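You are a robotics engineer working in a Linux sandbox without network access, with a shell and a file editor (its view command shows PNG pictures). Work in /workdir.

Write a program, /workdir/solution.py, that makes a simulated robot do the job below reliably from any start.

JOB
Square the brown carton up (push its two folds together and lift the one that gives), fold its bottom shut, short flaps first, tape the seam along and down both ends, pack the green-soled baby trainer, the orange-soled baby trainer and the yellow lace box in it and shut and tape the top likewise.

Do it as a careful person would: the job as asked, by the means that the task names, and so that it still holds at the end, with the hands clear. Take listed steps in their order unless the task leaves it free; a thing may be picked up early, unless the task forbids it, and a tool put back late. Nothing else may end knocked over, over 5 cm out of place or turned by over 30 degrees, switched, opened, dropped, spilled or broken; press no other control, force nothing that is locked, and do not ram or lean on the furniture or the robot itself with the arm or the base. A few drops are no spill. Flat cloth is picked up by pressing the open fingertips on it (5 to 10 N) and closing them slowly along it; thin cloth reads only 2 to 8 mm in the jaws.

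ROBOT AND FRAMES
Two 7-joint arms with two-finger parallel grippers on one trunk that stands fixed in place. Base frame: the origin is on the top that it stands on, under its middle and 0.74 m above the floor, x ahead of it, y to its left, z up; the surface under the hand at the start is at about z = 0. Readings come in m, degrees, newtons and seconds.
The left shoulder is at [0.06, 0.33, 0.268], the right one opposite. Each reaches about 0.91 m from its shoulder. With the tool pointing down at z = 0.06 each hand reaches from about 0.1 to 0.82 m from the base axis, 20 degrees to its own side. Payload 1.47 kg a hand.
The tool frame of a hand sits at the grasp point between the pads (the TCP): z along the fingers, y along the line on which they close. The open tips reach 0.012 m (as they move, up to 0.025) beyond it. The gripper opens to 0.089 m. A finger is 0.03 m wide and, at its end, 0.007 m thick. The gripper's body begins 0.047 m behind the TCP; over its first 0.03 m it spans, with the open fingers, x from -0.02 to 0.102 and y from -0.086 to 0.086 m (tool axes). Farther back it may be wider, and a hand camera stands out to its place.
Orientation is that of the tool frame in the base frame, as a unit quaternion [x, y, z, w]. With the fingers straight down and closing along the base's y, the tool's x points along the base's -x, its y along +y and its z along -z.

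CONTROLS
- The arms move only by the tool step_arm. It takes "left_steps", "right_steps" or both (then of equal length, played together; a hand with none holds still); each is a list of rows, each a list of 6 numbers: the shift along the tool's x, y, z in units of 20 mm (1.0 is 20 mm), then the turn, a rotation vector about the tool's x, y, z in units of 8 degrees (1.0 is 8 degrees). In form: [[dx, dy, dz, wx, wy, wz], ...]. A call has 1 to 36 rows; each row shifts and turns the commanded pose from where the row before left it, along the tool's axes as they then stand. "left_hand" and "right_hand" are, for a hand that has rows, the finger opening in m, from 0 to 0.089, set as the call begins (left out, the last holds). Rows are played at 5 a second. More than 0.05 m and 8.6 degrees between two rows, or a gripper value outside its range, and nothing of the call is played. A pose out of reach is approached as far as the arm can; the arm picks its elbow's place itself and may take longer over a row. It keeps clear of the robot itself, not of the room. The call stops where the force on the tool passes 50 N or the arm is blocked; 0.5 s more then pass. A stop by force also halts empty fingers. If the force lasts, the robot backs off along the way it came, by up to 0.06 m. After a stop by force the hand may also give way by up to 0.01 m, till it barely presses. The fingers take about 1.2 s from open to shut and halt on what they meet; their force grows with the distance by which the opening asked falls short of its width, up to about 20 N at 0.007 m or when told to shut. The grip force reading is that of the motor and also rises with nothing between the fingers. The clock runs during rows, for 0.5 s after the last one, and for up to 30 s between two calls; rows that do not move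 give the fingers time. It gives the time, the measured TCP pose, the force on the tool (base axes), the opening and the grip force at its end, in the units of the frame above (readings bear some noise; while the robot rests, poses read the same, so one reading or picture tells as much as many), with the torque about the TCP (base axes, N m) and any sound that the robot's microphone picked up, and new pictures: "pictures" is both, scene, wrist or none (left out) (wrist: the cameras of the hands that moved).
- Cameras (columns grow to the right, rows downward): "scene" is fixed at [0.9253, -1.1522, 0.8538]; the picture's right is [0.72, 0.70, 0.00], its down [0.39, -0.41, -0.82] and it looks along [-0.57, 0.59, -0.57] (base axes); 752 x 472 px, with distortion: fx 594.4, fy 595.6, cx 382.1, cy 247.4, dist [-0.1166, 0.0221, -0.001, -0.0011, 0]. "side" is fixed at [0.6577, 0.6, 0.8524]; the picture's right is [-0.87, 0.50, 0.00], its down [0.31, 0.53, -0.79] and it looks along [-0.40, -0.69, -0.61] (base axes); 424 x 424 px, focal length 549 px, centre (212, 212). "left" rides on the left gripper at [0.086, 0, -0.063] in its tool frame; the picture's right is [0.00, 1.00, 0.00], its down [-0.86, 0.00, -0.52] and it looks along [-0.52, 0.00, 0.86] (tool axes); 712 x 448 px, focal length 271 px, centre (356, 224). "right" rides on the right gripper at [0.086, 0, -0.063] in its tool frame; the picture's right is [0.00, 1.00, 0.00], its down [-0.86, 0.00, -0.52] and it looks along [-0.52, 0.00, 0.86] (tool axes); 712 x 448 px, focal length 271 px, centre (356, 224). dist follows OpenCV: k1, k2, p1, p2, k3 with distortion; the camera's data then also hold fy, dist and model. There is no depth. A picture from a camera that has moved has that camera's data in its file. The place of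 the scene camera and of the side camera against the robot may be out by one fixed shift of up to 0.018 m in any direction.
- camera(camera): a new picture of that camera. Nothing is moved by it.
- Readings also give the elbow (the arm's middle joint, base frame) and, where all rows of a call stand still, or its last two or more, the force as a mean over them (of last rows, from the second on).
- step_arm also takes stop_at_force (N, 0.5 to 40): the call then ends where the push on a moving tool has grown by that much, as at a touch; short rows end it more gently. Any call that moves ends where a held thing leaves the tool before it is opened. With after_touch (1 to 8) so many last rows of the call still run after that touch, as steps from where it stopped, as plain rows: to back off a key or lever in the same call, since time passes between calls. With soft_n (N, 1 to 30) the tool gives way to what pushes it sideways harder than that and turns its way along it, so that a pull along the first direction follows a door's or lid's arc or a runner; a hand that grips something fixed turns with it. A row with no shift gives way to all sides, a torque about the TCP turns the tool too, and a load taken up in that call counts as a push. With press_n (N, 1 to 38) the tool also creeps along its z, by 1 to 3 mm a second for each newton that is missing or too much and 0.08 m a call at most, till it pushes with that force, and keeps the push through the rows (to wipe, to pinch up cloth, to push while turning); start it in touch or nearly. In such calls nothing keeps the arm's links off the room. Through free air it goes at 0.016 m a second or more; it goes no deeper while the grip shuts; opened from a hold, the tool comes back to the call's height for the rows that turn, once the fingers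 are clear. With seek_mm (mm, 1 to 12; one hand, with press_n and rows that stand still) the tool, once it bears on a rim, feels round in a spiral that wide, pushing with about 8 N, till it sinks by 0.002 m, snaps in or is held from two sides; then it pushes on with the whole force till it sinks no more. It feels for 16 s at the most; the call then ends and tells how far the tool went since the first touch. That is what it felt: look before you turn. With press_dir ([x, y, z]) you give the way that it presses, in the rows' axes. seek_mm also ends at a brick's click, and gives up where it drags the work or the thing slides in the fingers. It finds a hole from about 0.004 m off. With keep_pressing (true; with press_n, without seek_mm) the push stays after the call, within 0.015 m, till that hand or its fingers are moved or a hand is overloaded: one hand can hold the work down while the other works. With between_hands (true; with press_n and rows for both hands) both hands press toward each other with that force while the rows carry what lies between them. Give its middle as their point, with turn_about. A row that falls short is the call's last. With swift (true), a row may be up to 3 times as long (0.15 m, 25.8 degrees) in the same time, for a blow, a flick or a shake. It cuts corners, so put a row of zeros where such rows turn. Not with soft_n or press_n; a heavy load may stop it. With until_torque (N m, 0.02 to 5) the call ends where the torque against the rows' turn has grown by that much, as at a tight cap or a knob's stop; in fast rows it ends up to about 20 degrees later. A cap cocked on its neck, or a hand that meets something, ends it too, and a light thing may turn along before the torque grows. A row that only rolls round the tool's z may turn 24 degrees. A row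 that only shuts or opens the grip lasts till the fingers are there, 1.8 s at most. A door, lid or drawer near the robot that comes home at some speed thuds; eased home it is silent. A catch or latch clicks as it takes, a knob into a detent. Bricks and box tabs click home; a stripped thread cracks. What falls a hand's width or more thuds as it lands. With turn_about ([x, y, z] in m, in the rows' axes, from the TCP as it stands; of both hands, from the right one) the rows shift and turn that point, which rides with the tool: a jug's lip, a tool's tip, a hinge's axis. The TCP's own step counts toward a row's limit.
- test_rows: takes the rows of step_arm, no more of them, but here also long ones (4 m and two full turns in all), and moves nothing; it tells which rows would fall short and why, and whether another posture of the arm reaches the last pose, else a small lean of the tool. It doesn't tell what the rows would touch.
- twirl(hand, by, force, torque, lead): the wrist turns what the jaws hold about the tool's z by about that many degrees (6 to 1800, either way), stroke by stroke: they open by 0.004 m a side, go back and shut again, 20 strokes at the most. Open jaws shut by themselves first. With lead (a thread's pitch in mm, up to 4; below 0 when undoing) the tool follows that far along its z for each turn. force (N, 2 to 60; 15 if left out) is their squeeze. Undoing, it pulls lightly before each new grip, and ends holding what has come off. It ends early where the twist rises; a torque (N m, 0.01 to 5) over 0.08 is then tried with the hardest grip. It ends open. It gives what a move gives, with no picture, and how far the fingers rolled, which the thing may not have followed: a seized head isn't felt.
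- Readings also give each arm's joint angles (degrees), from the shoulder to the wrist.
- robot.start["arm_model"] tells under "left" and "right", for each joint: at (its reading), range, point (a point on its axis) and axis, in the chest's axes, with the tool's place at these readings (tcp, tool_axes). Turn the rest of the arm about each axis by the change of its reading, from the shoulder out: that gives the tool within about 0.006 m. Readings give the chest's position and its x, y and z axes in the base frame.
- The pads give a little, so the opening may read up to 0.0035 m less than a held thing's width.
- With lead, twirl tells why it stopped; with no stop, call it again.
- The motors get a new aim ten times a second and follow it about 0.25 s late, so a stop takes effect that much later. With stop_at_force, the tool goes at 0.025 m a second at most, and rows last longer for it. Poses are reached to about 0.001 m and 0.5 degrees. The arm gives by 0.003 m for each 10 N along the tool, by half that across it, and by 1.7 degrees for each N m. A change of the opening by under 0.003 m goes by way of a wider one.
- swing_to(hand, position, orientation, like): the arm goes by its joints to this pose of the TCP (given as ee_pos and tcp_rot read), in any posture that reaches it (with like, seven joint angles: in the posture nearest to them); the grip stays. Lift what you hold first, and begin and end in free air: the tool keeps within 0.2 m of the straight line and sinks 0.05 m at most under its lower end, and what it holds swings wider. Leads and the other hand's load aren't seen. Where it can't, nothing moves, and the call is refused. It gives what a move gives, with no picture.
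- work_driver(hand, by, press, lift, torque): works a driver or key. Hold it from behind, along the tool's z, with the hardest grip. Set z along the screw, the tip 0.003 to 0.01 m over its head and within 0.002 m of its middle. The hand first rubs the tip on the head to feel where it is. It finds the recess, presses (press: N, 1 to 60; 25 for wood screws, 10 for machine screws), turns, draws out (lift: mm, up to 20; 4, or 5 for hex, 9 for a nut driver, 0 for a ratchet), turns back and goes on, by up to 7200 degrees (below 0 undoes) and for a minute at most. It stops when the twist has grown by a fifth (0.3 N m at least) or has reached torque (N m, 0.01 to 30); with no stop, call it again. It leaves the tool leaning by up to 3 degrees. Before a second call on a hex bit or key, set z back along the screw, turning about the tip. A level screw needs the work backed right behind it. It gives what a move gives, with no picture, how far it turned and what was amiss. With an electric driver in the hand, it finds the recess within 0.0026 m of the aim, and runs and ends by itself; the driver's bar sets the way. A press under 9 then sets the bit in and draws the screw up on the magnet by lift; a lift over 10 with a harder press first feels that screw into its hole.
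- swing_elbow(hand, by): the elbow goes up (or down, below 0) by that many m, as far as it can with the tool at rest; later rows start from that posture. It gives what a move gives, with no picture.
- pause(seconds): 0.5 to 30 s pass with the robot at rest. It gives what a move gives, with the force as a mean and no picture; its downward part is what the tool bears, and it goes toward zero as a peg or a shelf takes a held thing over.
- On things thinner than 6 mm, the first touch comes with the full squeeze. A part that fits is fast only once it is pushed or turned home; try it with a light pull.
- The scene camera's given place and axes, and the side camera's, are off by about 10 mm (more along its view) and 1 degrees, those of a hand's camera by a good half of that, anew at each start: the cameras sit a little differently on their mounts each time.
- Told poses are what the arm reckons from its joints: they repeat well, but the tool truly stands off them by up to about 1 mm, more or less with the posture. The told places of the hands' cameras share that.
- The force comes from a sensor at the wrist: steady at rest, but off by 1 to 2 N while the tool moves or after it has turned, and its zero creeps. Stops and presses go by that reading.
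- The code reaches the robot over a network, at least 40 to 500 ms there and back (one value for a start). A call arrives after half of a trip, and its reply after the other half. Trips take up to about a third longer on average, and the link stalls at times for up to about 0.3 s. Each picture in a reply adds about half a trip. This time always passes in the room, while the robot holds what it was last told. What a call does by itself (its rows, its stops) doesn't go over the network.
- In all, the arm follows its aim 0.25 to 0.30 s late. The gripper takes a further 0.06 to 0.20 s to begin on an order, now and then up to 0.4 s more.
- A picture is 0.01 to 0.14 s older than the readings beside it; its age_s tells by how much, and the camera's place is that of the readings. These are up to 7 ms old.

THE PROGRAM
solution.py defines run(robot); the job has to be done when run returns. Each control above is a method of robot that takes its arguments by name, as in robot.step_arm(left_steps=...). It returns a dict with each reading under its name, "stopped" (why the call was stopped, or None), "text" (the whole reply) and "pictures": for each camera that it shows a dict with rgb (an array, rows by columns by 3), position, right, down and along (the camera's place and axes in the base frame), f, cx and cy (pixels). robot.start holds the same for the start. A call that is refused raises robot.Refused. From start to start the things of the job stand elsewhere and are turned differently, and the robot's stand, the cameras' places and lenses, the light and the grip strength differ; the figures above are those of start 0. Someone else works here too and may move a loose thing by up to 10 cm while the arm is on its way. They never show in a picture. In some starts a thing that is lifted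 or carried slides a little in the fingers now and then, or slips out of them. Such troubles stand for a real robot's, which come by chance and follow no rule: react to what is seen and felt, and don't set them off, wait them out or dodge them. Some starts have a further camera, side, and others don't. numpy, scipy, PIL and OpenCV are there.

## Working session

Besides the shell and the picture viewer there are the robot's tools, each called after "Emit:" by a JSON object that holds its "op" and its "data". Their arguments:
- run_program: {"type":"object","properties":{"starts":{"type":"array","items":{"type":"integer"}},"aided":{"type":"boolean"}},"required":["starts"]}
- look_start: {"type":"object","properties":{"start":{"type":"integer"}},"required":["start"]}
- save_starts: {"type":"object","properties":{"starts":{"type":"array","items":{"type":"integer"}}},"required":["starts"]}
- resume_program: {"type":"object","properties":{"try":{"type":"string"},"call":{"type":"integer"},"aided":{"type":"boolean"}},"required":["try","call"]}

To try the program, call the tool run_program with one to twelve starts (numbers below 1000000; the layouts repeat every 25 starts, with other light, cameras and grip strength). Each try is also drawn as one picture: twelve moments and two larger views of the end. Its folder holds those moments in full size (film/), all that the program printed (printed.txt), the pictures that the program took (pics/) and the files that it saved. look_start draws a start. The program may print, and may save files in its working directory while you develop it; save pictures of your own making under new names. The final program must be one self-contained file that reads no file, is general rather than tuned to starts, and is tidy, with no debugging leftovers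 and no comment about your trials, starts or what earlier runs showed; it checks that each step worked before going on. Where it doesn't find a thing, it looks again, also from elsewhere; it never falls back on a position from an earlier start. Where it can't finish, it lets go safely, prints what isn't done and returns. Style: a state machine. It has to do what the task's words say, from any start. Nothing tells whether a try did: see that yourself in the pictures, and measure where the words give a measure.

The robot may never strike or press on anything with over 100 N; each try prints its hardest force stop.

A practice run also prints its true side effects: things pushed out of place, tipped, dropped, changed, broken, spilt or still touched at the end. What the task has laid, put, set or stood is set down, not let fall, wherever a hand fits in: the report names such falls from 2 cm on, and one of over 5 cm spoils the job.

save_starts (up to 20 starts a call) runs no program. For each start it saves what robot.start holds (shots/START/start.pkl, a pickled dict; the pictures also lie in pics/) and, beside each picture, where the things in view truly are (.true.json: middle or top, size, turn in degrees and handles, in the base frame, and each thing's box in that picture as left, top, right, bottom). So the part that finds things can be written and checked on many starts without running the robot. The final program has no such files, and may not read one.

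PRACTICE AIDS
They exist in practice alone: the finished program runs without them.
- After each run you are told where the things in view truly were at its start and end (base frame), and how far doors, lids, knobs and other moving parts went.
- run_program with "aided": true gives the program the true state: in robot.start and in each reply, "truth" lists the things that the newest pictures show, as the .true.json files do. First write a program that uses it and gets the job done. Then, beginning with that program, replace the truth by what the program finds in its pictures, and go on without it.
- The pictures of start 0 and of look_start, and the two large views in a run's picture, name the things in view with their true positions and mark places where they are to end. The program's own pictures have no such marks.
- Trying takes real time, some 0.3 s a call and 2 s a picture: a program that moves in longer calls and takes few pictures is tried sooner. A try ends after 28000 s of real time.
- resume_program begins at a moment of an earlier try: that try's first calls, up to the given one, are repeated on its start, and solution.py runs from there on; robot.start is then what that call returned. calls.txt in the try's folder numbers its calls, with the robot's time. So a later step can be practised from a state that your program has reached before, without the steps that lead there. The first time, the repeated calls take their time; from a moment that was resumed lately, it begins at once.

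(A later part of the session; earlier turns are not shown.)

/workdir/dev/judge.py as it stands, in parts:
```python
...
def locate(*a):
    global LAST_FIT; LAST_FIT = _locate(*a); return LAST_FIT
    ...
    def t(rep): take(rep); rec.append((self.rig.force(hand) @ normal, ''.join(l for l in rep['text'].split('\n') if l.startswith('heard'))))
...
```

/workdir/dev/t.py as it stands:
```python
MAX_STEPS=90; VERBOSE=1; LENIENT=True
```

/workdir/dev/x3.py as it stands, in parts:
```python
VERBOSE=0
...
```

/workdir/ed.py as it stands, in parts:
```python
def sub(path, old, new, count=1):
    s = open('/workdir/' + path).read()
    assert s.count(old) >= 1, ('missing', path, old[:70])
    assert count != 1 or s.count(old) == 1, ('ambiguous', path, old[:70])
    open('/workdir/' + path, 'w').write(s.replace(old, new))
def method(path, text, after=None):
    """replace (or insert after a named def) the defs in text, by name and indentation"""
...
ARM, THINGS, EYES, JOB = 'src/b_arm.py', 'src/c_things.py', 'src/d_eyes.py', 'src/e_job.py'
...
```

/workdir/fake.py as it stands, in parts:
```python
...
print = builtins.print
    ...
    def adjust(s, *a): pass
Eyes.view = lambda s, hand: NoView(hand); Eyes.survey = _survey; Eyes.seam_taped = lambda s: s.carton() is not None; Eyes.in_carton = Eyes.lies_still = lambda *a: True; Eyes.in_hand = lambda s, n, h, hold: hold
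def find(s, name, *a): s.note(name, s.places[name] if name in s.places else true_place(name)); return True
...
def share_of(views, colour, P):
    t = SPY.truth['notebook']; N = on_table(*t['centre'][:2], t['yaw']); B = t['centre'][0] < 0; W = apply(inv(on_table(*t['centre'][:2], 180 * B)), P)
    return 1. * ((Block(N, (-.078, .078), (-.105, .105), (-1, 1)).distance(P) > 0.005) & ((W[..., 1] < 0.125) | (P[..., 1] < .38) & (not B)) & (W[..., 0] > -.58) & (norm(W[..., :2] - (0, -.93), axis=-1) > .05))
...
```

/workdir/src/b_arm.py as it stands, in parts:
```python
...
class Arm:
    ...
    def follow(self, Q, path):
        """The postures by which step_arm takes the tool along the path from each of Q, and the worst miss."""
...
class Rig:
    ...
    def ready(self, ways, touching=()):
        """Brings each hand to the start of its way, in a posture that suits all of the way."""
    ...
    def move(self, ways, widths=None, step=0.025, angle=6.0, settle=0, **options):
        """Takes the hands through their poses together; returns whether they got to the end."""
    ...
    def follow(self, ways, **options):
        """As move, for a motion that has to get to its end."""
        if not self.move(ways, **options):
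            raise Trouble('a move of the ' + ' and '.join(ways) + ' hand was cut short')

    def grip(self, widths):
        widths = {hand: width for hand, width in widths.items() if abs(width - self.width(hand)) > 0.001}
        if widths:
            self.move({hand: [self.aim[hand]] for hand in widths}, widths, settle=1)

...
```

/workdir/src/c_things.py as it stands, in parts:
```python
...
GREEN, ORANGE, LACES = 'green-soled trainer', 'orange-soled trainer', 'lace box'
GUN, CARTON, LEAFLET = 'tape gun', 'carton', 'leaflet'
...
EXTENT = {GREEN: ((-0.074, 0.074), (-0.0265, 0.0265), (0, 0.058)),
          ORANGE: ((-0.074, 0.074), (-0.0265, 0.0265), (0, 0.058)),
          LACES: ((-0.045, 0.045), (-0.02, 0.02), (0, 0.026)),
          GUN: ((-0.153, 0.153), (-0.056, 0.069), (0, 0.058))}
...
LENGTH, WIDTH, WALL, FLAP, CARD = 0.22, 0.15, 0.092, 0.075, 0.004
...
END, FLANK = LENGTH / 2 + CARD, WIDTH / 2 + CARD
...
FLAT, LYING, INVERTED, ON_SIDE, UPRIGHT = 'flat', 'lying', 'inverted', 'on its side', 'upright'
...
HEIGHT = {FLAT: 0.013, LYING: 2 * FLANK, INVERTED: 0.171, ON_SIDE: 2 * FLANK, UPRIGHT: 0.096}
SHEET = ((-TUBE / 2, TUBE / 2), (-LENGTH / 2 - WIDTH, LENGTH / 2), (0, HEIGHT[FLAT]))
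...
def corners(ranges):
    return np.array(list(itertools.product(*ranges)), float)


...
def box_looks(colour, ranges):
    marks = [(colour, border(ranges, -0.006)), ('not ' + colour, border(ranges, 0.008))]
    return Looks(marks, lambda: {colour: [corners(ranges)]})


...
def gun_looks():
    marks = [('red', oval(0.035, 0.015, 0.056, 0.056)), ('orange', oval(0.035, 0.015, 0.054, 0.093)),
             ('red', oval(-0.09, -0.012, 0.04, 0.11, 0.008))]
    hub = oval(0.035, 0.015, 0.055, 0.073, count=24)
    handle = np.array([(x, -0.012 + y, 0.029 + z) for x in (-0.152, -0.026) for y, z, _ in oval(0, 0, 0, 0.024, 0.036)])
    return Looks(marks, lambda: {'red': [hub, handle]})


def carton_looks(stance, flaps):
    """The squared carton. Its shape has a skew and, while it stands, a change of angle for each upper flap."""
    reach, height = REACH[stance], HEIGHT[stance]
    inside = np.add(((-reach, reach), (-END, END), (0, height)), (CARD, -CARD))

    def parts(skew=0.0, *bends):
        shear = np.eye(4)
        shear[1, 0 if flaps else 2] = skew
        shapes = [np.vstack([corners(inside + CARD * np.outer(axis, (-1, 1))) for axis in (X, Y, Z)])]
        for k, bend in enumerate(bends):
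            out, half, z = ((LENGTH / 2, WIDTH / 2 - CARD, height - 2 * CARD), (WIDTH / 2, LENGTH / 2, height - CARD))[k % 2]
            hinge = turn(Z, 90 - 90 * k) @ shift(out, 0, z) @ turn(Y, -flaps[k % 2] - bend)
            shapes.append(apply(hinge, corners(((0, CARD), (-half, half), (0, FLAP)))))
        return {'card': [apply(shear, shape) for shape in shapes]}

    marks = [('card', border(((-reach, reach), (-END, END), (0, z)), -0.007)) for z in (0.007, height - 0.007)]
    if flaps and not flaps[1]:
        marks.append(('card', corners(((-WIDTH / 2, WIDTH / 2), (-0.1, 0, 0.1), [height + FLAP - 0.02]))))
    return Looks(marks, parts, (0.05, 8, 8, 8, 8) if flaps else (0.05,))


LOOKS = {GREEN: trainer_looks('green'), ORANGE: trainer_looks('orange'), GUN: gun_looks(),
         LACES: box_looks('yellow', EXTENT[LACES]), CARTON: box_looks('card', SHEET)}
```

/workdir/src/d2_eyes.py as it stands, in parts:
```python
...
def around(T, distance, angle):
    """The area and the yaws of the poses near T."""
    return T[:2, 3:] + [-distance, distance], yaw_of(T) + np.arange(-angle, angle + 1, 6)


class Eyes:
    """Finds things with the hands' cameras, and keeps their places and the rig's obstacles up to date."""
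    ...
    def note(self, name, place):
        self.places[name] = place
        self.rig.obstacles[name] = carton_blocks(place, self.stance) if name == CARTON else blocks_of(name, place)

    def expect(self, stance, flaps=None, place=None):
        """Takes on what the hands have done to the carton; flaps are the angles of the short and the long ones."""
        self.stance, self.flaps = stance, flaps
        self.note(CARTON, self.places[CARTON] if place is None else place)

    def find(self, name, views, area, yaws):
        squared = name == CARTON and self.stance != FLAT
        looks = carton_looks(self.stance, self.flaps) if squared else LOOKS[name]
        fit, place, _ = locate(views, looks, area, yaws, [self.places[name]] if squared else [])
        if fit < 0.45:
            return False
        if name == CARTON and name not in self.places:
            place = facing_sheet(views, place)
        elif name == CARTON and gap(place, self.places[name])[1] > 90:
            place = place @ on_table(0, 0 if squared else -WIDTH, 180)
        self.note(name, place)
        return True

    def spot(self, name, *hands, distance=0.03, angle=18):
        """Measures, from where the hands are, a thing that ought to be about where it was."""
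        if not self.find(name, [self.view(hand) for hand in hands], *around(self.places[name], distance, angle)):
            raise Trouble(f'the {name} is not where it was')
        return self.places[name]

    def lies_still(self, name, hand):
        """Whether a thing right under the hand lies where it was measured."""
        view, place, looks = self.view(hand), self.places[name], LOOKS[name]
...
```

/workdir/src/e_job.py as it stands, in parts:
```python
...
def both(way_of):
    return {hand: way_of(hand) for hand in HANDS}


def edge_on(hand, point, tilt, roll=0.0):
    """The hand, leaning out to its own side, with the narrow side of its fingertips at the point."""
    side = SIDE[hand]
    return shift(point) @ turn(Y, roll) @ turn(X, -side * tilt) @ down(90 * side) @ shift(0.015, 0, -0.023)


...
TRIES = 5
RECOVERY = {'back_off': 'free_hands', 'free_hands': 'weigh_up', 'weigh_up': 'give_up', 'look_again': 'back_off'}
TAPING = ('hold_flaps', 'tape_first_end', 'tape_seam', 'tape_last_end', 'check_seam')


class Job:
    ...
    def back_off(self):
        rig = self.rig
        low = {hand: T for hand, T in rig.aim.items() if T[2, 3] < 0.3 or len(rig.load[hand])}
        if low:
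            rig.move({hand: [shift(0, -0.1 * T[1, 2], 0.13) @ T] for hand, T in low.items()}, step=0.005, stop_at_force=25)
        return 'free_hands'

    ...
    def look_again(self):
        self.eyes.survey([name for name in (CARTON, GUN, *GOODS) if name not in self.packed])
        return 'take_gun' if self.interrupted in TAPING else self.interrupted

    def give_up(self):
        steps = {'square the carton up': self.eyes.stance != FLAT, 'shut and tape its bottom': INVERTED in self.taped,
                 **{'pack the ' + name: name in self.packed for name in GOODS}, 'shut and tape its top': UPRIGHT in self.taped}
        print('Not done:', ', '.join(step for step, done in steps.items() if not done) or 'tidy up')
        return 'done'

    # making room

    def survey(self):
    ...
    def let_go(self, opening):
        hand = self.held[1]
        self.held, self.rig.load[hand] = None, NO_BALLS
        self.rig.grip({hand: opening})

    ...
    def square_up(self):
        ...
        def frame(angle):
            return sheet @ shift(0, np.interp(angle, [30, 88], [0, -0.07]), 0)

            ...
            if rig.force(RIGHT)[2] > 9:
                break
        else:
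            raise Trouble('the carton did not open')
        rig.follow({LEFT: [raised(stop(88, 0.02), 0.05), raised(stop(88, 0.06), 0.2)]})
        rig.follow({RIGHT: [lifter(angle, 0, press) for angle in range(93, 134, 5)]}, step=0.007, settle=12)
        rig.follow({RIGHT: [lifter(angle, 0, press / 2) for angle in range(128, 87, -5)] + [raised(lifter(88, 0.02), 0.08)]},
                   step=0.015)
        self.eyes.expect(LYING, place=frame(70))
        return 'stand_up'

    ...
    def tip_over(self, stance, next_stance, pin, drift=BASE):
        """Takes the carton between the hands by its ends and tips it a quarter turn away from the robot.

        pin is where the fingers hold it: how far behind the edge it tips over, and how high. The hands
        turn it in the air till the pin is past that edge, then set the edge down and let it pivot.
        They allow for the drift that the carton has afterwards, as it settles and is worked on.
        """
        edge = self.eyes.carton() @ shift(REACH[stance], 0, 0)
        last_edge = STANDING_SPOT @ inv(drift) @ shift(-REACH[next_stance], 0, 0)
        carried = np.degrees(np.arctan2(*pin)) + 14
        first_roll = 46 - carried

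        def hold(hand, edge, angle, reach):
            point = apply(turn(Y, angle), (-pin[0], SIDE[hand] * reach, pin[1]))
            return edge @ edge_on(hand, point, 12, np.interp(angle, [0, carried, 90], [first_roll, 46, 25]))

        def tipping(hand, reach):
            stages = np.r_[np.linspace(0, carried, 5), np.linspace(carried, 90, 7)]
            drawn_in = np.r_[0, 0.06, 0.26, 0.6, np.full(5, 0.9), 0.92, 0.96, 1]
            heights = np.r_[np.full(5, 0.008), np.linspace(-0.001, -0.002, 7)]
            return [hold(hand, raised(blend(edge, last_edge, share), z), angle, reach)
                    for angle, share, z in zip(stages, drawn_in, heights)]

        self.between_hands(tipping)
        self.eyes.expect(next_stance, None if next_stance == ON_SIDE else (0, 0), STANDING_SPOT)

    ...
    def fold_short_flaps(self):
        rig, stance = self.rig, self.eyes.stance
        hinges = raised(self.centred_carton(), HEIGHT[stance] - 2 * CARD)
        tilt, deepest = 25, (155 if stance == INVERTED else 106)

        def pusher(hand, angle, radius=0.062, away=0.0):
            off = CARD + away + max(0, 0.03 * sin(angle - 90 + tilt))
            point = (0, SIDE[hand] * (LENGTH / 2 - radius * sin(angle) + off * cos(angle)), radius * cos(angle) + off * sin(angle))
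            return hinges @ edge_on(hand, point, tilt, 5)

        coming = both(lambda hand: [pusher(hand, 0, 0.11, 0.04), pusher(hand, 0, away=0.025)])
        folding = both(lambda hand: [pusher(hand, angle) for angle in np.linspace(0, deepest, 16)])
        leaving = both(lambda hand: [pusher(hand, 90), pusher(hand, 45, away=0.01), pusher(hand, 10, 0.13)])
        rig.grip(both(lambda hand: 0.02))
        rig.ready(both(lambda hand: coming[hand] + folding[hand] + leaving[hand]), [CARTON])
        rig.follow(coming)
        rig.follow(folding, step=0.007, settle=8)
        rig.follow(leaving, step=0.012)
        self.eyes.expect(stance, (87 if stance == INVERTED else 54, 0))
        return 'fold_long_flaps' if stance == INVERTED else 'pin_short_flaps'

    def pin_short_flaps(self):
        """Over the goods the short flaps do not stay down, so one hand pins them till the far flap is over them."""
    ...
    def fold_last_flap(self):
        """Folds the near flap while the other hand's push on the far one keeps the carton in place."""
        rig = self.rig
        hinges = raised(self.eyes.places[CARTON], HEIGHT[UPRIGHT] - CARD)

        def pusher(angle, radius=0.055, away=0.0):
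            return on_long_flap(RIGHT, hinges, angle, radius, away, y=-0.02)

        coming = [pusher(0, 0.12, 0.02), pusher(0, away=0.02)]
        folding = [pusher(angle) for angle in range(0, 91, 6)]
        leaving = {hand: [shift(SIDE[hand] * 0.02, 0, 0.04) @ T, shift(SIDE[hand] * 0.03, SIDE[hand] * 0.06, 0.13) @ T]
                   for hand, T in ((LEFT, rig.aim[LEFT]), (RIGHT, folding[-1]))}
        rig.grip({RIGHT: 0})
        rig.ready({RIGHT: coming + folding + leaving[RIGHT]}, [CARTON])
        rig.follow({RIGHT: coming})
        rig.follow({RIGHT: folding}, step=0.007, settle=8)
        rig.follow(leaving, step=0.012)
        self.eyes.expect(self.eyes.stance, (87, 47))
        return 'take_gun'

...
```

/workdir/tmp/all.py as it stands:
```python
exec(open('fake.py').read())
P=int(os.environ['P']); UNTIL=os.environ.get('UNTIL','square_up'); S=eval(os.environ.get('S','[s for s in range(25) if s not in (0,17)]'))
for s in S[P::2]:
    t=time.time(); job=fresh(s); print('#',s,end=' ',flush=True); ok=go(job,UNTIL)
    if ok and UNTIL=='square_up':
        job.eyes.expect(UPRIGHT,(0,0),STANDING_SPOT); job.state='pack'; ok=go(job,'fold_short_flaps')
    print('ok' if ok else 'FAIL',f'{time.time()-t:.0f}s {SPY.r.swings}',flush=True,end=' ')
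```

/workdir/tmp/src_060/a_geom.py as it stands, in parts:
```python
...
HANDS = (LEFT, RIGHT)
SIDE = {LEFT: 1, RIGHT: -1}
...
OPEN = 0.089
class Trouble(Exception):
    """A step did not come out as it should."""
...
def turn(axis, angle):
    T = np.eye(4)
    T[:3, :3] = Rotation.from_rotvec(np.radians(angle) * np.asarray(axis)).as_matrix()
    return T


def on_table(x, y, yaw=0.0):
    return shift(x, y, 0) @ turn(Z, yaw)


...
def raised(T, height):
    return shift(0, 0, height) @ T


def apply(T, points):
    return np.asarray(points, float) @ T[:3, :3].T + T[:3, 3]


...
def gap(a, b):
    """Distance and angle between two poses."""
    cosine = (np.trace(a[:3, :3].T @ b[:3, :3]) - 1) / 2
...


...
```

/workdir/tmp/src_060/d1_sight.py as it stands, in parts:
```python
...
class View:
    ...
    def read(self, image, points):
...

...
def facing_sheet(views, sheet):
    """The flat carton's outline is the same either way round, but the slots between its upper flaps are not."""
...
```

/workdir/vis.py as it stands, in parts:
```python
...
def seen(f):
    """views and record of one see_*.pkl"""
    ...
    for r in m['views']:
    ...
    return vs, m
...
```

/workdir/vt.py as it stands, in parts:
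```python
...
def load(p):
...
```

```bash
cd /workdir && python3 - <<'EOF'
from ed import *
method(EYES,'''
    def find(self, name, views, area, yaws):
        """Notes where the views show a thing; returns how well it fits there, or 0 if they do not show it."""
        squared = name == CARTON and self.stance != FLAT
        looks = carton_looks(self.stance, self.flaps) if name == CARTON else LOOKS[name]
        fit, place, _ = locate(views, looks, area, yaws, [self.places[name]] if squared else [])
        if fit < 0.45:
            return 0
        if name == CARTON and name not in self.places:
            place = facing_sheet(views, place)
        elif name == CARTON and gap(place, self.places[name])[1] > 90:
            place = place @ on_table(0, 0 if squared else -WIDTH, 180)
        self.note(name, place)
        return fit

    def spot(self, name, hand):
        """Measures, from where the hand is, a thing that ought to be about where it was."""
        if not self.find(name, [self.view(hand)], *around(self.places[name], 0.03, 18)):
            raise Trouble(f'the {name} is not where it was')
        return self.places[name]
''')
method(EYES,'''
    def inspect_carton(self):
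        """Measures the carton from above both its ends; returns the views and how well it fits them."""
        self.rig.ready(both(lambda hand: [edge_on(hand, (0.255, 0.115 * SIDE[hand] - 0.035, 0.35), 12)]))
        self.rig.grip(both(lambda hand: OPEN))
        views = [self.view(hand) for hand in HANDS]
        return views, self.find(CARTON, views, *around(self.places[CARTON], 0.13, 36))

    def carton(self):
        if not self.inspect_carton()[1]:
            raise Trouble('the carton is not where it was')
        return self.places[CARTON]

    def confirm(self, stance, flaps=None, place=None):
        """Checks that the carton is as the hands should have left it. If it is not, it is taken to be as before."""
        before = self.stance, self.flaps
        self.expect(stance, flaps, place)
        views, fit = self.inspect_carton()
        place = self.places[CARTON]
        if stance == before[0]:
            tips = [apply(raised(place, HEIGHT[stance]), FLAP_TIPS[k]) for k in range(4) if flaps[k % 2]]
            unchanged = any(np.nanmin(share_of(views, 'card', points), initial=1) > 0.9 for points in tips)
        else:
            unchanged = locate(views, carton_looks(*before), *around(place, 0.13, 36), [place])[0] > fit
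        if unchanged:
            self.expect(*before)
            raise Trouble('a flap still stands up' if stance == before[0] else f'the carton is still {before[0]}')

    def seam_taped(self):
        """Whether the carton is redder on the seam, and down both ends, than beside it."""
        views, fit = self.inspect_carton()
        top = raised(self.places[CARTON], HEIGHT[self.stance])

        def redness(view, run, aside):
            """The tint at a run from the middle, measured along the tape's way, this far to both sides."""
            x, run, _ = corners((np.add.outer((-aside, aside), (-0.004, 0, 0.004)).ravel(), run + np.array([-0.004, 0, 0.004]), [0])).T
            points = apply(top, np.c_[x, SIDE[view.hand] * np.minimum(run, END), np.minimum(END - run, 0)])
            return np.median(view.read((view.rgb[..., 0] + 1.0) / (view.rgb[..., 1] + 1.0), points))

        return fit and all(redness(view, run, 0.011) > 1.045 * redness(view, run, 0.04)
                           for view in views for run in (0.01, 0.03, 0.05, 0.07, 0.09, END + 0.022, END + 0.037))
''',after='in_hand')
sub(THINGS,'''    """The squared carton. Its shape has a skew and, while it stands, a change of angle for each upper flap."""
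''','''    """Once the carton is squared, its shape has a skew and, while it stands, a change of angle for each upper flap."""
    if stance == FLAT:
        return box_looks('card', SHEET)
''')
sub(THINGS,"""GUN: gun_looks(),
         LACES: box_looks('yellow', EXTENT[LACES]), CARTON: box_looks('card', SHEET)}""","""GUN: gun_looks(),
         LACES: box_looks('yellow', EXTENT[LACES])}
FLAP_TIPS = [apply(turn(Z, 90 - 90 * k), corners(([(END, FLANK)[k % 2] - CARD / 2], np.linspace(-0.06, 0.06, 7), [FLAP - 0.02])))
             for k in range(4)]""")
sub(JOB,"self.eyes.expect(LYING, place=frame(70))","self.eyes.confirm(LYING, place=frame(70))")
sub(JOB,"self.eyes.expect(next_stance,","self.eyes.confirm(next_stance,")
sub(JOB,"self.eyes.expect(stance, (87 if","self.eyes.confirm(stance, (87 if")
sub(JOB,"""        rig.follow(leaving, step=0.012)
        self.eyes.expect(self.eyes.stance, (87, 47))
        return 'take_gun'

    def fold_long""","""        rig.follow(leaving, step=0.012)
        self.eyes.confirm(UPRIGHT, (87, 47))
        return 'take_gun'

    def fold_long""")
sub(JOB,"self.eyes.expect(self.eyes.stance, (87, 47))","self.eyes.confirm(INVERTED, (87, 47))")
sub(JOB,"edge = self.eyes.carton() @ shift","edge = self.eyes.places[CARTON] @ shift")
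sub(JOB,"""TAPING = ('hold_flaps', 'tape_first_end', 'tape_seam', 'tape_last_end', 'check_seam')
""","""RESUME = {'place_sheet': 'clear_bench', 'square_up': 'clear_bench', 'fold_last_flap': 'pin_short_flaps',
          **dict.fromkeys(('hold_flaps', 'tape_first_end', 'tape_seam', 'tape_last_end', 'check_seam'), 'take_gun')}
""")
sub(JOB,"return 'take_gun' if self.interrupted in TAPING else self.interrupted","return RESUME.get(self.interrupted, self.interrupted)")
sub(JOB,"""    def give_up(self):
""","""    def give_up(self):
        rig = self.rig
        if self.held:
            hand = self.held[1]
            rig.move({hand: [raised(rig.aim[hand], -rig.aim[hand][2, 3])]}, step=0.005, stop_at_force=3)
            self.let_go(OPEN)
            self.back_off()
""")
sub(JOB,"'look_again': 'back_off'}","'look_again': 'back_off', 'give_up': 'done'}")
sub('fake.py',"Eyes.in_carton = Eyes.lies_still","Eyes.confirm = lambda s, *a, **k: (s.expect(*a, **k), s.carton()); Eyes.in_carton = Eyes.lies_still")
open('dev/t.py','w').write('MAX_STEPS=110; VERBOSE=1\n')
EOF
grep -n "def " src/d2_eyes.py | awk '{printf "%s ",$3}'; S="[6,13]" UNTIL=done T=560 ./par tmp/all.py | sed 's/# /\n#/g' | cut -c1-200; python3 - <<'EOF'
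from vis import *
for f in sorted(glob.glob('runs/060_start[12]*/see_*_carto.pkl')):
    m=pickle.load(open(f,'rb'))
    if m['state']=='check_seam' or m['flaps']==(90,90) and m['stance']==UPRIGHT:
        vs,m=seen(f); e=Eyes.__new__(Eyes); e.places=m['places']; e.stance=m['stance']; e.flaps=m['flaps']; e.note=e.places.__setitem__
        e.inspect_carton=lambda:(vs,e.find(CARTON,vs,m['area'],m['yaws'])); print(f[14:25],e.seam_taped(),end='; ')
EOF
```

```text
target, distance, __init__(self, view(self, tour(self, survey(self, map_table(self, bare(self, note(self, expect(self, find(self, spot(self, lies_still(self, in_hand(self, inspect_carton(self): carton(self): confirm(self, seam_taped(self): redness(view, in_carton(self, 
#6 gLp30l-20DRAG>24,26,94 gLp30>31,37,180 oLp-30>31,29,0 lRp-15l0DRAG>11,18,-134 lRp-15>31,21,-180     plan take_gun 4.6 mut 272 | r -65,-97,-101,168,-44,82,-80 o/r 75,21 lim 13
    plan between_hands 6.0 mut 177 | l 34,-38,2,150,15,64,120 o/r 98,55 lim 22 | r -9,-51,25,153,32,80,90 o/r 71,9 lim 19
    plan between_hands 6.8 mut 177 | l 36,-35,-1,150,13,62,120 o/r 100,66 lim 23 | r -9,-48,25,152,31,77,90 o/r 74,7 lim 20
lLp-8oLp-18gLp20    plan take_gun 4.6 mut 272 | r -65,-97,-101,168,-44,82,-80 o/r 75,21 lim 13
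ok 68s 146 
#13 oRp-15>31,33,0 gRp-0>31,25,180 lRp-30>32,17,-180 lLp-8oLp-18gLp20ok 27s 145 
11/see_0341 False; 11/see_0612 True; 13/see_0341 True; 13/see_0611 True; 19/see_0488 True; 19/see_0763 True; 2/see_0456_ True; 2/see_0755_ True; 22/see_0378 False; 22/see_0689 True; 
```

```bash
cd /workdir && ./mk judge t && cp -r src tmp/src_065
```

```text
(no output)
```

Emit:
{"op": "run_program", "data": {"starts": [4,6,8,10,11,14,20,21,22,23,24,18], "aided": true}}

```text
start 4: the program ran to its end; ended at 1449 s after 636 calls; force stops 0; side effects: none; picture: runs/065_start4/film.png
truly, at the start (base frame, m): brown carton middle [0.154, -0.104, 0.002], turned -99.0 degrees; green-soled baby trainer middle [0.187, 0.161, 0.029], turned -84.0 degrees; brown carton inside top [0.115, -0.098, 0.079], turned -99.0 degrees; orange-soled baby trainer middle [0.252, 0.065, 0.029], turned 84.0 degrees; yellow lace box middle [0.024, 0.221, 0.013], turned 48.0 degrees; leaflet middle [0.477, -0.259, 0.133], turned -85.0 degrees; notebook middle [0.501, 0.295, 0.007], turned -10.0 degrees; brown carton front top flap middle [0.237, -0.117, 0.002], turned to 0.0 degrees (shut 90.0, open 0.0); brown carton left top flap middle [0.238, -0.081, 0.008], turned to 0.0 degrees (shut 90.0, open 0.0); brown carton back top flap middle [0.214, -0.265, 0.011], turned to 0.0 degrees (shut 90.0, open 0.0); brown carton left wall middle [0.159, -0.069, 0.008], turned to 2.0 degrees (shut 90.0, open 0.0); brown carton back wall middle [0.131, -0.252, 0.011], turned to 178.0 degrees (shut 90.0, open 0.0)
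truly, at the end (base frame, m): brown carton middle [0.356, -0.034, 0.047], turned -90.0 degrees; green-soled baby trainer middle [0.287, -0.064, 0.036], turned -179.0 degrees; brown carton inside top [0.28, -0.034, 0.008], turned -90.0 degrees; orange-soled baby trainer middle [0.23, -0.012, 0.035], turned -177.0 degrees; yellow lace box middle [0.334, 0.023, 0.02], turned -90.0 degrees; brown carton left top flap middle [0.28, 0.039, 0.089], turned to 90.0 degrees (shut 90.0, open 0.0); brown carton right top flap middle [0.278, -0.109, 0.089], turned to 90.0 degrees (shut 90.0, open 0.0); brown carton back top flap middle [0.241, -0.036, 0.093], turned to 90.2 degrees (shut 90.0, open 0.0); brown carton front top flap middle [0.318, -0.034, 0.093], turned to 90.3 degrees (shut 90.0, open 0.0); brown carton left wall middle [0.28, 0.077, 0.047], turned to 89.0 degrees (shut 90.0, open 0.0); brown carton right wall middle [0.279, -0.147, 0.047], turned to 89.0 degrees (shut 90.0, open 0.0); brown carton back wall middle [0.203, -0.036, 0.047], turned to 91.0 degrees (shut 90.0, open 0.0); brown carton left bottom flap middle [0.28, 0.039, 0.005], turned to 89.7 degrees (shut 90.0, open 0.0); leaflet middle [0.477, -0.259, 0.133], turned -85.0 degrees; brown carton back bottom flap middle [0.241, -0.036, 0.002], turned to 90.0 degrees (shut 90.0, open 0.0); brown carton front bottom flap middle [0.318, -0.034, 0.002], turned to 90.0 degrees (shut 90.0, open 0.0)
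truly, parts that move: brown carton front top flap turns from 90 (shut) to 0 (open) degrees: 0 at the start, -1.5 to 91.1 on the way, 90.3 at the end; brown carton left top flap turns from 90 (shut) to 0 (open) degrees: 0 at the start, 0 to 107.5 on the way, 90 at the end; brown carton back top flap turns from 90 (shut) to 0 (open) degrees: 0 at the start, 0 to 90.3 on the way, 90.2 at the end; brown carton left wall turns from 90 (shut) to 0 (open) degrees: 2 at the start, 2 to 135 on the way, 89 at the end; brown carton back wall turns from 90 (shut) to 0 (open) degrees: 178 at the start, 45 to 178 on the way, 91 at the end; brown carton back bottom flap turns from 90 (shut) to 0 (open) degrees: 0 at the start, 0 to 90.4 on the way, 90 at the end; brown carton left bottom flap turns from 90 (shut) to 0 (open) degrees: 0 at the start, 0 to 151.2 on the way, 89.7 at the end; brown carton front bottom flap turns from 90 (shut) to 0 (open) degrees: 0 at the start, 0 to 90.4 on the way, 90 at the end

start 6: the program ran to its end; ended at 1267 s after 653 calls; force stops 0; side effects: none; picture: runs/065_start6/film.png
truly, at the start (base frame, m): green-soled baby trainer middle [0.171, 0.301, 0.029], turned 4.0 degrees; brown carton inside top [0.107, -0.088, 0.079], turned -72.0 degrees; orange-soled baby trainer middle [0.182, 0.148, 0.029], turned -120.0 degrees; yellow lace box middle [0.037, 0.223, 0.013], turned -134.0 degrees; leaflet middle [0.419, -0.164, 0.133], turned -81.0 degrees; notebook middle [0.501, 0.295, 0.007], turned -10.0 degrees; brown carton front top flap middle [0.225, -0.051, 0.002], turned to 0.0 degrees (shut 90.0, open 0.0); brown carton left top flap middle [0.21, -0.019, 0.008], turned to 0.0 degrees (shut 90.0,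 open 0.0); brown carton back top flap middle [0.27, -0.194, 0.011], turned to 0.0 degrees (shut 90.0, open 0.0); brown carton right top flap middle [0.277, -0.229, 0.004], turned to -0.0 degrees (shut 90.0, open 0.0)
truly, at the end (base frame, m): brown carton middle [0.352, -0.029, 0.047], turned -87.0 degrees; green-soled baby trainer middle [0.284, -0.061, 0.036], turned -176.0 degrees; brown carton inside top [0.276, -0.032, 0.008], turned -87.0 degrees; orange-soled baby trainer middle [0.225, -0.012, 0.035], turned -174.0 degrees; yellow lace box middle [0.327, 0.033, 0.02], turned 93.0 degrees; brown carton left top flap middle [0.273, 0.04, 0.089], turned to 90.0 degrees (shut 90.0, open 0.0); brown carton right top flap middle [0.279, -0.107, 0.089], turned to 90.0 degrees (shut 90.0, open 0.0); brown carton back top flap middle [0.237, -0.036, 0.093], turned to 90.3 degrees (shut 90.0, open 0.0); brown carton front top flap middle [0.314, -0.031, 0.093], turned to 90.3 degrees (shut 90.0, open 0.0); brown carton left wall middle [0.27, 0.078, 0.047], turned to 89.3 degrees (shut 90.0, open 0.0); brown carton right wall middle [0.281, -0.145, 0.047], turned to 89.3 degrees (shut 90.0, open 0.0); leaflet middle [0.457, -0.173, 0.133], turned -89.0 degrees; brown carton back wall middle [0.199, -0.038, 0.047], turned to 90.7 degrees (shut 90.0, open 0.0); brown carton left bottom flap middle [0.273, 0.04, 0.005], turned to 89.7 degrees (shut 90.0, open 0.0); brown carton right bottom flap middle [0.279, -0.107, 0.005], turned to 89.7 degrees (shut 90.0, open 0.0); brown carton back bottom flap middle [0.237, -0.036, 0.002], turned to 90.0 degrees (shut 90.0, open 0.0)
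truly, parts that move: brown carton front top flap turns from 90 (shut) to 0 (open) degrees: 0 at the start, -1.5 to 91.2 on the way, 90.3 at the end; brown carton left top flap turns from 90 (shut) to 0 (open) degrees: 0 at the start, 0 to 107.5 on the way, 90 at the end; brown carton back top flap turns from 90 (shut) to 0 (open) degrees: 0 at the start, -0.1 to 90.3 on the way, 90.3 at the end; brown carton right top flap turns from 90 (shut) to 0 (open) degrees: -0 at the start, -0.1 to 110.7 on the way, 90 at the end; brown carton right wall turns from 90 (shut) to 0 (open) degrees: 2 at the start, 2 to 135 on the way, 89.3 at the end; brown carton back wall turns from 90 (shut) to 0 (open) degrees: 178 at the start, 45 to 178 on the way, 90.7 at the end; brown carton right bottom flap turns from 90 (shut) to 0 (open) degrees: -0 at the start, -0 to 152.2 on the way, 89.7 at the end; brown carton back bottom flap turns from 90 (shut) to 0 (open) degrees: 0 at the start, 0 to 90.4 on the way, 90 at the end
clear_bench: the green-soled trainer is not where it was

start 8: the program ran to its end; ended at 1672 s after 877 calls; force stops 0; side effects: pk carton is still touched; pk carton back top is still touched; pk carton front top is still touched; pk shoe orange is still touched; picture: runs/065_start8/film.png
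truly, at the start (base frame, m): brown carton middle [0.126, -0.145, 0.002], turned -90.0 degrees; green-soled baby trainer middle [0.273, 0.218, 0.029], turned 112.0 degrees; brown carton inside top [0.086, -0.145, 0.079], turned -90.0 degrees; orange-soled baby trainer middle [0.141, 0.178, 0.029], turned 8.0 degrees; yellow lace box middle [0.048, 0.157, 0.013], turned -70.0 degrees; leaflet middle [0.485, -0.22, 0.133], turned -90.0 degrees; notebook middle [0.501, 0.245, 0.007], turned -10.0 degrees; brown carton back top flap middle [0.21, -0.295, 0.011], turned to 0.0 degrees (shut 90.0, open 0.0); brown carton front top flap middle [0.21, -0.145, 0.002], turned to 0.0 degrees (shut 90.0, open 0.0); brown carton left top flap middle [0.206, -0.11, 0.008], turned to 0.0 degrees (shut 90.0, open 0.0); brown carton back wall middle [0.126, -0.295, 0.011], turned to 178.0 degrees (shut 90.0, open 0.0); brown carton left wall middle [0.126, -0.11, 0.008], turned to 2.0 degrees (shut 90.0, open 0.0)
truly, at the end (base frame, m): brown carton middle [0.303, 0.406, 0.331], turned -4.0 degrees; green-soled baby trainer middle [0.338, 0.327, 0.312], turned -30.0 degrees; brown carton inside top [0.291, 0.324, 0.307], turned -4.0 degrees; orange-soled baby trainer middle [0.294, 0.28, 0.343], turned -89.0 degrees; yellow lace box middle [0.277, 0.381, 0.312], turned -5.0 degrees; brown carton front bottom flap middle [0.29, 0.361, 0.294], turned to 89.0 degrees (shut 90.0, open 0.0); brown carton back bottom flap middle [0.293, 0.284, 0.306], turned to 87.4 degrees (shut 90.0, open 0.0); brown carton right bottom flap middle [0.364, 0.317, 0.287], turned to 89.6 degrees (shut 90.0, open 0.0); brown carton front top flap middle [0.323, 0.432, 0.407], turned to -18.3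 degrees (shut 90.0, open 0.0); brown carton back wall middle [0.303, 0.255, 0.358], turned to 92.1 degrees (shut 90.0, open 0.0); brown carton left bottom flap middle [0.221, 0.33, 0.322], turned to 89.7 degrees (shut 90.0, open 0.0); brown carton right wall middle [0.411, 0.322, 0.318], turned to 87.9 degrees (shut 90.0, open 0.0); brown carton left wall middle [0.194, 0.338, 0.371], turned to 87.9 degrees (shut 90.0, open 0.0); brown carton back top flap middle [0.324, 0.264, 0.438], turned to -7.2 degrees (shut 90.0, open 0.0); brown carton left top flap middle [0.215, 0.352, 0.447], turned to 1.0 degrees (shut 90.0, open 0.0); notebook middle [0.502, 0.244, 0.007], turned -9.0 degrees
truly, parts that move: brown carton back top flap turns from 90 (shut) to 0 (open) degrees: 0 at the start, -7.2 to 4.2 on the way, -7.2 at the end; brown carton front top flap turns from 90 (shut) to 0 (open) degrees: 0 at the start, -19.2 to 1.4 on the way, -18.3 at the end; brown carton left top flap turns from 90 (shut) to 0 (open) degrees: 0 at the start, 0 to 1.5 on the way, 1 at the end; brown carton back wall turns from 90 (shut) to 0 (open) degrees: 178 at the start, 45 to 178 on the way, 92.1 at the end; brown carton left wall turns from 90 (shut) to 0 (open) degrees: 2 at the start, 2 to 135 on the way, 87.9 at the end; brown carton back bottom flap turns from 90 (shut) to 0 (open) degrees: 0 at the start, 0 to 90.3 on the way, 87.4 at the end; brown carton left bottom flap turns from 90 (shut) to 0 (open) degrees: 0 at the start, 0 to 152.2 on the way, 89.7 at the end; brown carton front bottom flap turns from 90 (shut) to 0 (open) degrees: 0 at the start, 0 to 90.3 on the way, 89 at the end
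clear_bench: the right arm was stopped on its way
lay_on_side: the carton is still inverted
pack: the left arm was stopped on its way
pack: the green-soled trainer is not where it was
pack: the green-soled trainer is not where it was
pack: the green-soled trainer is not where it was
pack: the green-soled trainer is not where it was
fold_short_flaps: the carton is not where it was
look_again: the carton is nowhere to be seen
look_again: the carton is nowhere to be seen
look_again: the carton is nowhere to be seen
look_again: the carton is nowhere to be seen
look_again: the carton is nowhere to be seen
look_again: the carton is nowhere to be seen
Not done: shut and tape its top

start 10: the program ran to its end; ended at 1134 s after 610 calls; force stops 0; side effects: none; picture: runs/065_start10/film.png
truly, at the start (base frame, m): brown carton middle [0.126, -0.095, 0.002], turned -90.0 degrees; green-soled baby trainer middle [0.217, 0.262, 0.029], turned 62.0 degrees; brown carton inside top [0.086, -0.095, 0.079], turned -90.0 degrees; orange-soled baby trainer middle [0.234, 0.115, 0.029], turned 87.0 degrees; yellow lace box middle [0.059, 0.221, 0.013], turned -113.0 degrees; leaflet middle [0.485, -0.17, 0.133], turned -90.0 degrees; brown carton front top flap middle [0.21, -0.095, 0.002], turned to 0.0 degrees (shut 90.0, open 0.0); brown carton left top flap middle [0.206, -0.06, 0.008], turned to 0.0 degrees (shut 90.0, open 0.0); brown carton back top flap middle [0.21, -0.245, 0.011], turned to 0.0 degrees (shut 90.0, open 0.0); notebook middle [0.501, 0.295, 0.007], turned -10.0 degrees; brown carton left wall middle [0.126, -0.06, 0.008], turned to 2.0 degrees (shut 90.0, open 0.0); brown carton back wall middle [0.126, -0.245, 0.011],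 turned to 178.0 degrees (shut 90.0, open 0.0)
truly, at the end (base frame, m): brown carton middle [0.358, -0.032, 0.047], turned -90.0 degrees; green-soled baby trainer middle [0.289, -0.064, 0.036], turned -178.0 degrees; brown carton inside top [0.281, -0.033, 0.008], turned -90.0 degrees; orange-soled baby trainer middle [0.232, -0.013, 0.035], turned -176.0 degrees; yellow lace box middle [0.336, 0.024, 0.02], turned -90.0 degrees; brown carton right top flap middle [0.28, -0.109, 0.089], turned to 90.0 degrees (shut 90.0, open 0.0); brown carton left top flap middle [0.283, 0.038, 0.089], turned to 90.0 degrees (shut 90.0, open 0.0); brown carton back top flap middle [0.243, -0.038, 0.093], turned to 90.2 degrees (shut 90.0, open 0.0); brown carton front top flap middle [0.32, -0.032, 0.093], turned to 90.3 degrees (shut 90.0, open 0.0); brown carton right wall middle [0.282, -0.147, 0.047], turned to 87.7 degrees (shut 90.0, open 0.0); brown carton left wall middle [0.281, 0.076, 0.047], turned to 87.7 degrees (shut 90.0, open 0.0); brown carton back wall middle [0.205, -0.039, 0.047], turned to 92.3 degrees (shut 90.0, open 0.0); leaflet middle [0.485, -0.17, 0.133], turned -90.0 degrees; brown carton left bottom flap middle [0.283, 0.038, 0.005], turned to 89.7 degrees (shut 90.0, open 0.0); brown carton back bottom flap middle [0.243, -0.038, 0.002], turned to 90.0 degrees (shut 90.0, open 0.0); brown carton front bottom flap middle [0.32, -0.032, 0.002], turned to 90.0 degrees (shut 90.0, open 0.0)
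truly, parts that move: brown carton front top flap turns from 90 (shut) to 0 (open) degrees: 0 at the start, -1.1 to 90.8 on the way, 90.3 at the end; brown carton left top flap turns from 90 (shut) to 0 (open) degrees: 0 at the start, 0 to 107.5 on the way, 90 at the end; brown carton back top flap turns from 90 (shut) to 0 (open) degrees: 0 at the start, 0 to 90.3 on the way, 90.2 at the end; brown carton left wall turns from 90 (shut) to 0 (open) degrees: 2 at the start, 2 to 135 on the way, 87.7 at the end; brown carton back wall turns from 90 (shut) to 0 (open) degrees: 178 at the start, 45 to 178 on the way, 92.3 at the end; brown carton left bottom flap turns from 90 (shut) to 0 (open) degrees: 0 at the start, 0 to 150.8 on the way, 89.7 at the end; brown carton front bottom flap turns from 90 (shut) to 0 (open) degrees: 0 at the start, 0 to 90.3 on the way, 90 at the end; brown carton back bottom flap turns from 90 (shut) to 0 (open) degrees: 0 at the start, 0 to 90.3 on the way, 90 at the end

start 11: the program ran to its end; ended at 1150 s after 612 calls; force stops 0; side effects: none; picture: runs/065_start11/film.png
truly, at the start (base frame, m): brown carton middle [0.217, -0.229, 0.002], turned -87.0 degrees; green-soled baby trainer middle [0.22, 0.189, 0.029], turned -11.0 degrees; brown carton inside top [0.177, -0.231, 0.079], turned -87.0 degrees; orange-soled baby trainer middle [0.158, -0.027, 0.029], turned -89.0 degrees; yellow lace box middle [0.109, 0.213, 0.013], turned -54.0 degrees; notebook middle [0.501, 0.195, 0.007], turned -10.0 degrees; leaflet middle [0.44, -0.206, 0.133], turned -88.0 degrees; brown carton back top flap middle [0.308, -0.374, 0.011], turned to 0.0 degrees (shut 90.0, open 0.0); brown carton right top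 flap middle [0.306, -0.409, 0.004], turned to -0.0 degrees (shut 90.0, open 0.0); brown carton back wall middle [0.225, -0.379, 0.011], turned to 178.0 degrees (shut 90.0, open 0.0); brown carton right wall middle [0.227, -0.414, 0.004], turned to 2.0 degrees (shut 90.0, open 0.0); red tape gun middle [0.14, -0.569, 0.029], turned -1.0 degrees; brown carton front top flap middle [0.3, -0.224, 0.002], turned to 0.0 degrees (shut 90.0, open 0.0); brown carton back bottom flap middle [0.141, -0.383, 0.011], turned to 0.0 degrees (shut 90.0, open 0.0); brown carton left top flap middle [0.294, -0.19, 0.008], turned to 0.0 degrees (shut 90.0, open 0.0); pen pot middle [0.501, -0.735, 0.049], turned -90.0 degrees
truly, at the end (base frame, m): brown carton middle [0.35, -0.031, 0.047], turned -88.0 degrees; orange-soled baby trainer middle [0.225, -0.002, 0.036], turned 179.0 degrees; brown carton right top flap middle [0.275, -0.109, 0.089], turned to 90.0 degrees (shut 90.0, open 0.0); brown carton left top flap middle [0.271, 0.038, 0.089], turned to 90.0 degrees (shut 90.0, open 0.0); brown carton back top flap middle [0.235, -0.038, 0.093], turned to 90.2 degrees (shut 90.0, open 0.0); brown carton front top flap middle [0.312, -0.033, 0.093], turned to 90.3 degrees (shut 90.0, open 0.0); brown carton left wall middle [0.269, 0.077, 0.047], turned to 88.9 degrees (shut 90.0, open 0.0); brown carton right wall middle [0.277, -0.147, 0.047], turned to 88.9 degrees (shut 90.0, open 0.0); brown carton back wall middle [0.196, -0.039, 0.047], turned to 91.1 degrees (shut 90.0, open 0.0); leaflet middle [0.464, -0.208, 0.133], turned -90.0 degrees; brown carton left bottom flap middle [0.271, 0.038, 0.005], turned to 89.7 degrees (shut 90.0, open 0.0); brown carton back bottom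 flap middle [0.235, -0.038, 0.002], turned to 90.0 degrees (shut 90.0, open 0.0); brown carton front bottom flap middle [0.312, -0.033, 0.002], turned to 90.0 degrees (shut 90.0, open 0.0); notebook middle [0.501, 0.195, 0.007], turned -10.0 degrees
truly, parts that move: brown carton back top flap turns from 90 (shut) to 0 (open) degrees: 0 at the start, -0.3 to 90.3 on the way, 90.2 at the end; brown carton right top flap turns from 90 (shut) to 0 (open) degrees: -0 at the start, -0 to 112.8 on the way, 90 at the end; brown carton back wall turns from 90 (shut) to 0 (open) degrees: 178 at the start, 45 to 178 on the way, 91.1 at the end; brown carton right wall turns from 90 (shut) to 0 (open) degrees: 2 at the start, 2 to 135 on the way, 88.9 at the end; brown carton front top flap turns from 90 (shut) to 0 (open) degrees: 0 at the start, -0.9 to 91.1 on the way, 90.3 at the end; brown carton back bottom flap turns from 90 (shut) to 0 (open) degrees: 0 at the start, 0 to 90.3 on the way, 90 at the end; brown carton left top flap turns from 90 (shut) to 0 (open) degrees: 0 at the start, 0 to 108.7 on the way, 90 at the end; brown carton left wall turns from 90 (shut) to 0 (open) degrees: 2 at the start, 2 to 135 on the way, 88.9 at the end

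start 14: the program ran to its end; ended at 1208 s after 660 calls; force stops 0; side effects: none; picture: runs/065_start14/film.png
truly, at the start (base frame, m): brown carton middle [0.126, -0.095, 0.002], turned -90.0 degrees; green-soled baby trainer middle [0.251, 0.258, 0.029], turned -171.0 degrees; brown carton inside top [0.086, -0.095, 0.079], turned -90.0 degrees; orange-soled baby trainer middle [0.206, 0.11, 0.029], turned -86.0 degrees; yellow lace box middle [0.071, 0.173, 0.013], turned -46.0 degrees; leaflet middle [0.485, -0.17, 0.133], turned -90.0 degrees; notebook middle [0.501, 0.295, 0.007], turned -10.0 degrees; brown carton left top flap middle [0.206, -0.06, 0.008], turned to 0.0 degrees (shut 90.0, open 0.0); brown carton front top flap middle [0.21, -0.095, 0.002], turned to 0.0 degrees (shut 90.0, open 0.0); brown carton back top flap middle [0.21, -0.245, 0.011], turned to 0.0 degrees (shut 90.0, open 0.0); brown carton left wall middle [0.126, -0.06, 0.008], turned to 2.0 degrees (shut 90.0, open 0.0); brown carton back wall middle [0.126, -0.245, 0.011], turned to 178.0 degrees (shut 90.0, open 0.0)
truly, at the end (base frame, m): brown carton middle [0.349, -0.033, 0.047], turned -90.0 degrees; green-soled baby trainer middle [0.279, -0.063, 0.036], turned -179.0 degrees; brown carton inside top [0.272, -0.033, 0.008], turned -90.0 degrees; yellow lace box middle [0.328, 0.026, 0.02], turned -91.0 degrees; brown carton left top flap middle [0.273, 0.04, 0.089], turned to 90.0 degrees (shut 90.0, open 0.0); brown carton right top flap middle [0.271, -0.107, 0.089], turned to 90.0 degrees (shut 90.0, open 0.0); brown carton back top flap middle [0.233, -0.034, 0.093], turned to 90.2 degrees (shut 90.0, open 0.0); brown carton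 front top flap middle [0.311, -0.033, 0.093], turned to 90.3 degrees (shut 90.0, open 0.0); brown carton left wall middle [0.273, 0.078, 0.047], turned to 89.4 degrees (shut 90.0, open 0.0); brown carton right wall middle [0.271, -0.145, 0.047], turned to 89.4 degrees (shut 90.0, open 0.0); brown carton back wall middle [0.195, -0.034, 0.047], turned to 90.6 degrees (shut 90.0, open 0.0); leaflet middle [0.485, -0.17, 0.133], turned -90.0 degrees; brown carton left bottom flap middle [0.273, 0.04, 0.005], turned to 89.7 degrees (shut 90.0, open 0.0); brown carton back bottom flap middle [0.233, -0.034, 0.002], turned to 90.0 degrees (shut 90.0, open 0.0); brown carton front bottom flap middle [0.311, -0.033, 0.002], turned to 90.0 degrees (shut 90.0, open 0.0)
truly, parts that move: brown carton left top flap turns from 90 (shut) to 0 (open) degrees: 0 at the start, 0 to 107.7 on the way, 90 at the end; brown carton front top flap turns from 90 (shut) to 0 (open) degrees: 0 at the start, -1.6 to 91.2 on the way, 90.3 at the end; brown carton back top flap turns from 90 (shut) to 0 (open) degrees: 0 at the start, 0 to 90.3 on the way, 90.2 at the end; brown carton left wall turns from 90 (shut) to 0 (open) degrees: 2 at the start, 2 to 135 on the way, 89.4 at the end; brown carton back wall turns from 90 (shut) to 0 (open) degrees: 178 at the start, 45 to 178 on the way, 90.6 at the end; brown carton left bottom flap turns from 90 (shut) to 0 (open) degrees: 0 at the start, 0 to 151.8 on the way, 89.7 at the end; brown carton front bottom flap turns from 90 (shut) to 0 (open) degrees: 0 at the start, 0 to 90.3 on the way, 90 at the end; brown carton back bottom flap turns from 90 (shut) to 0 (open) degrees: 0 at the start, 0 to 90.4 on the way, 90 at the end

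start 20: the program ran to its end; ended at 1204 s after 585 calls; force stops 0; side effects: none; picture: runs/065_start20/film.png
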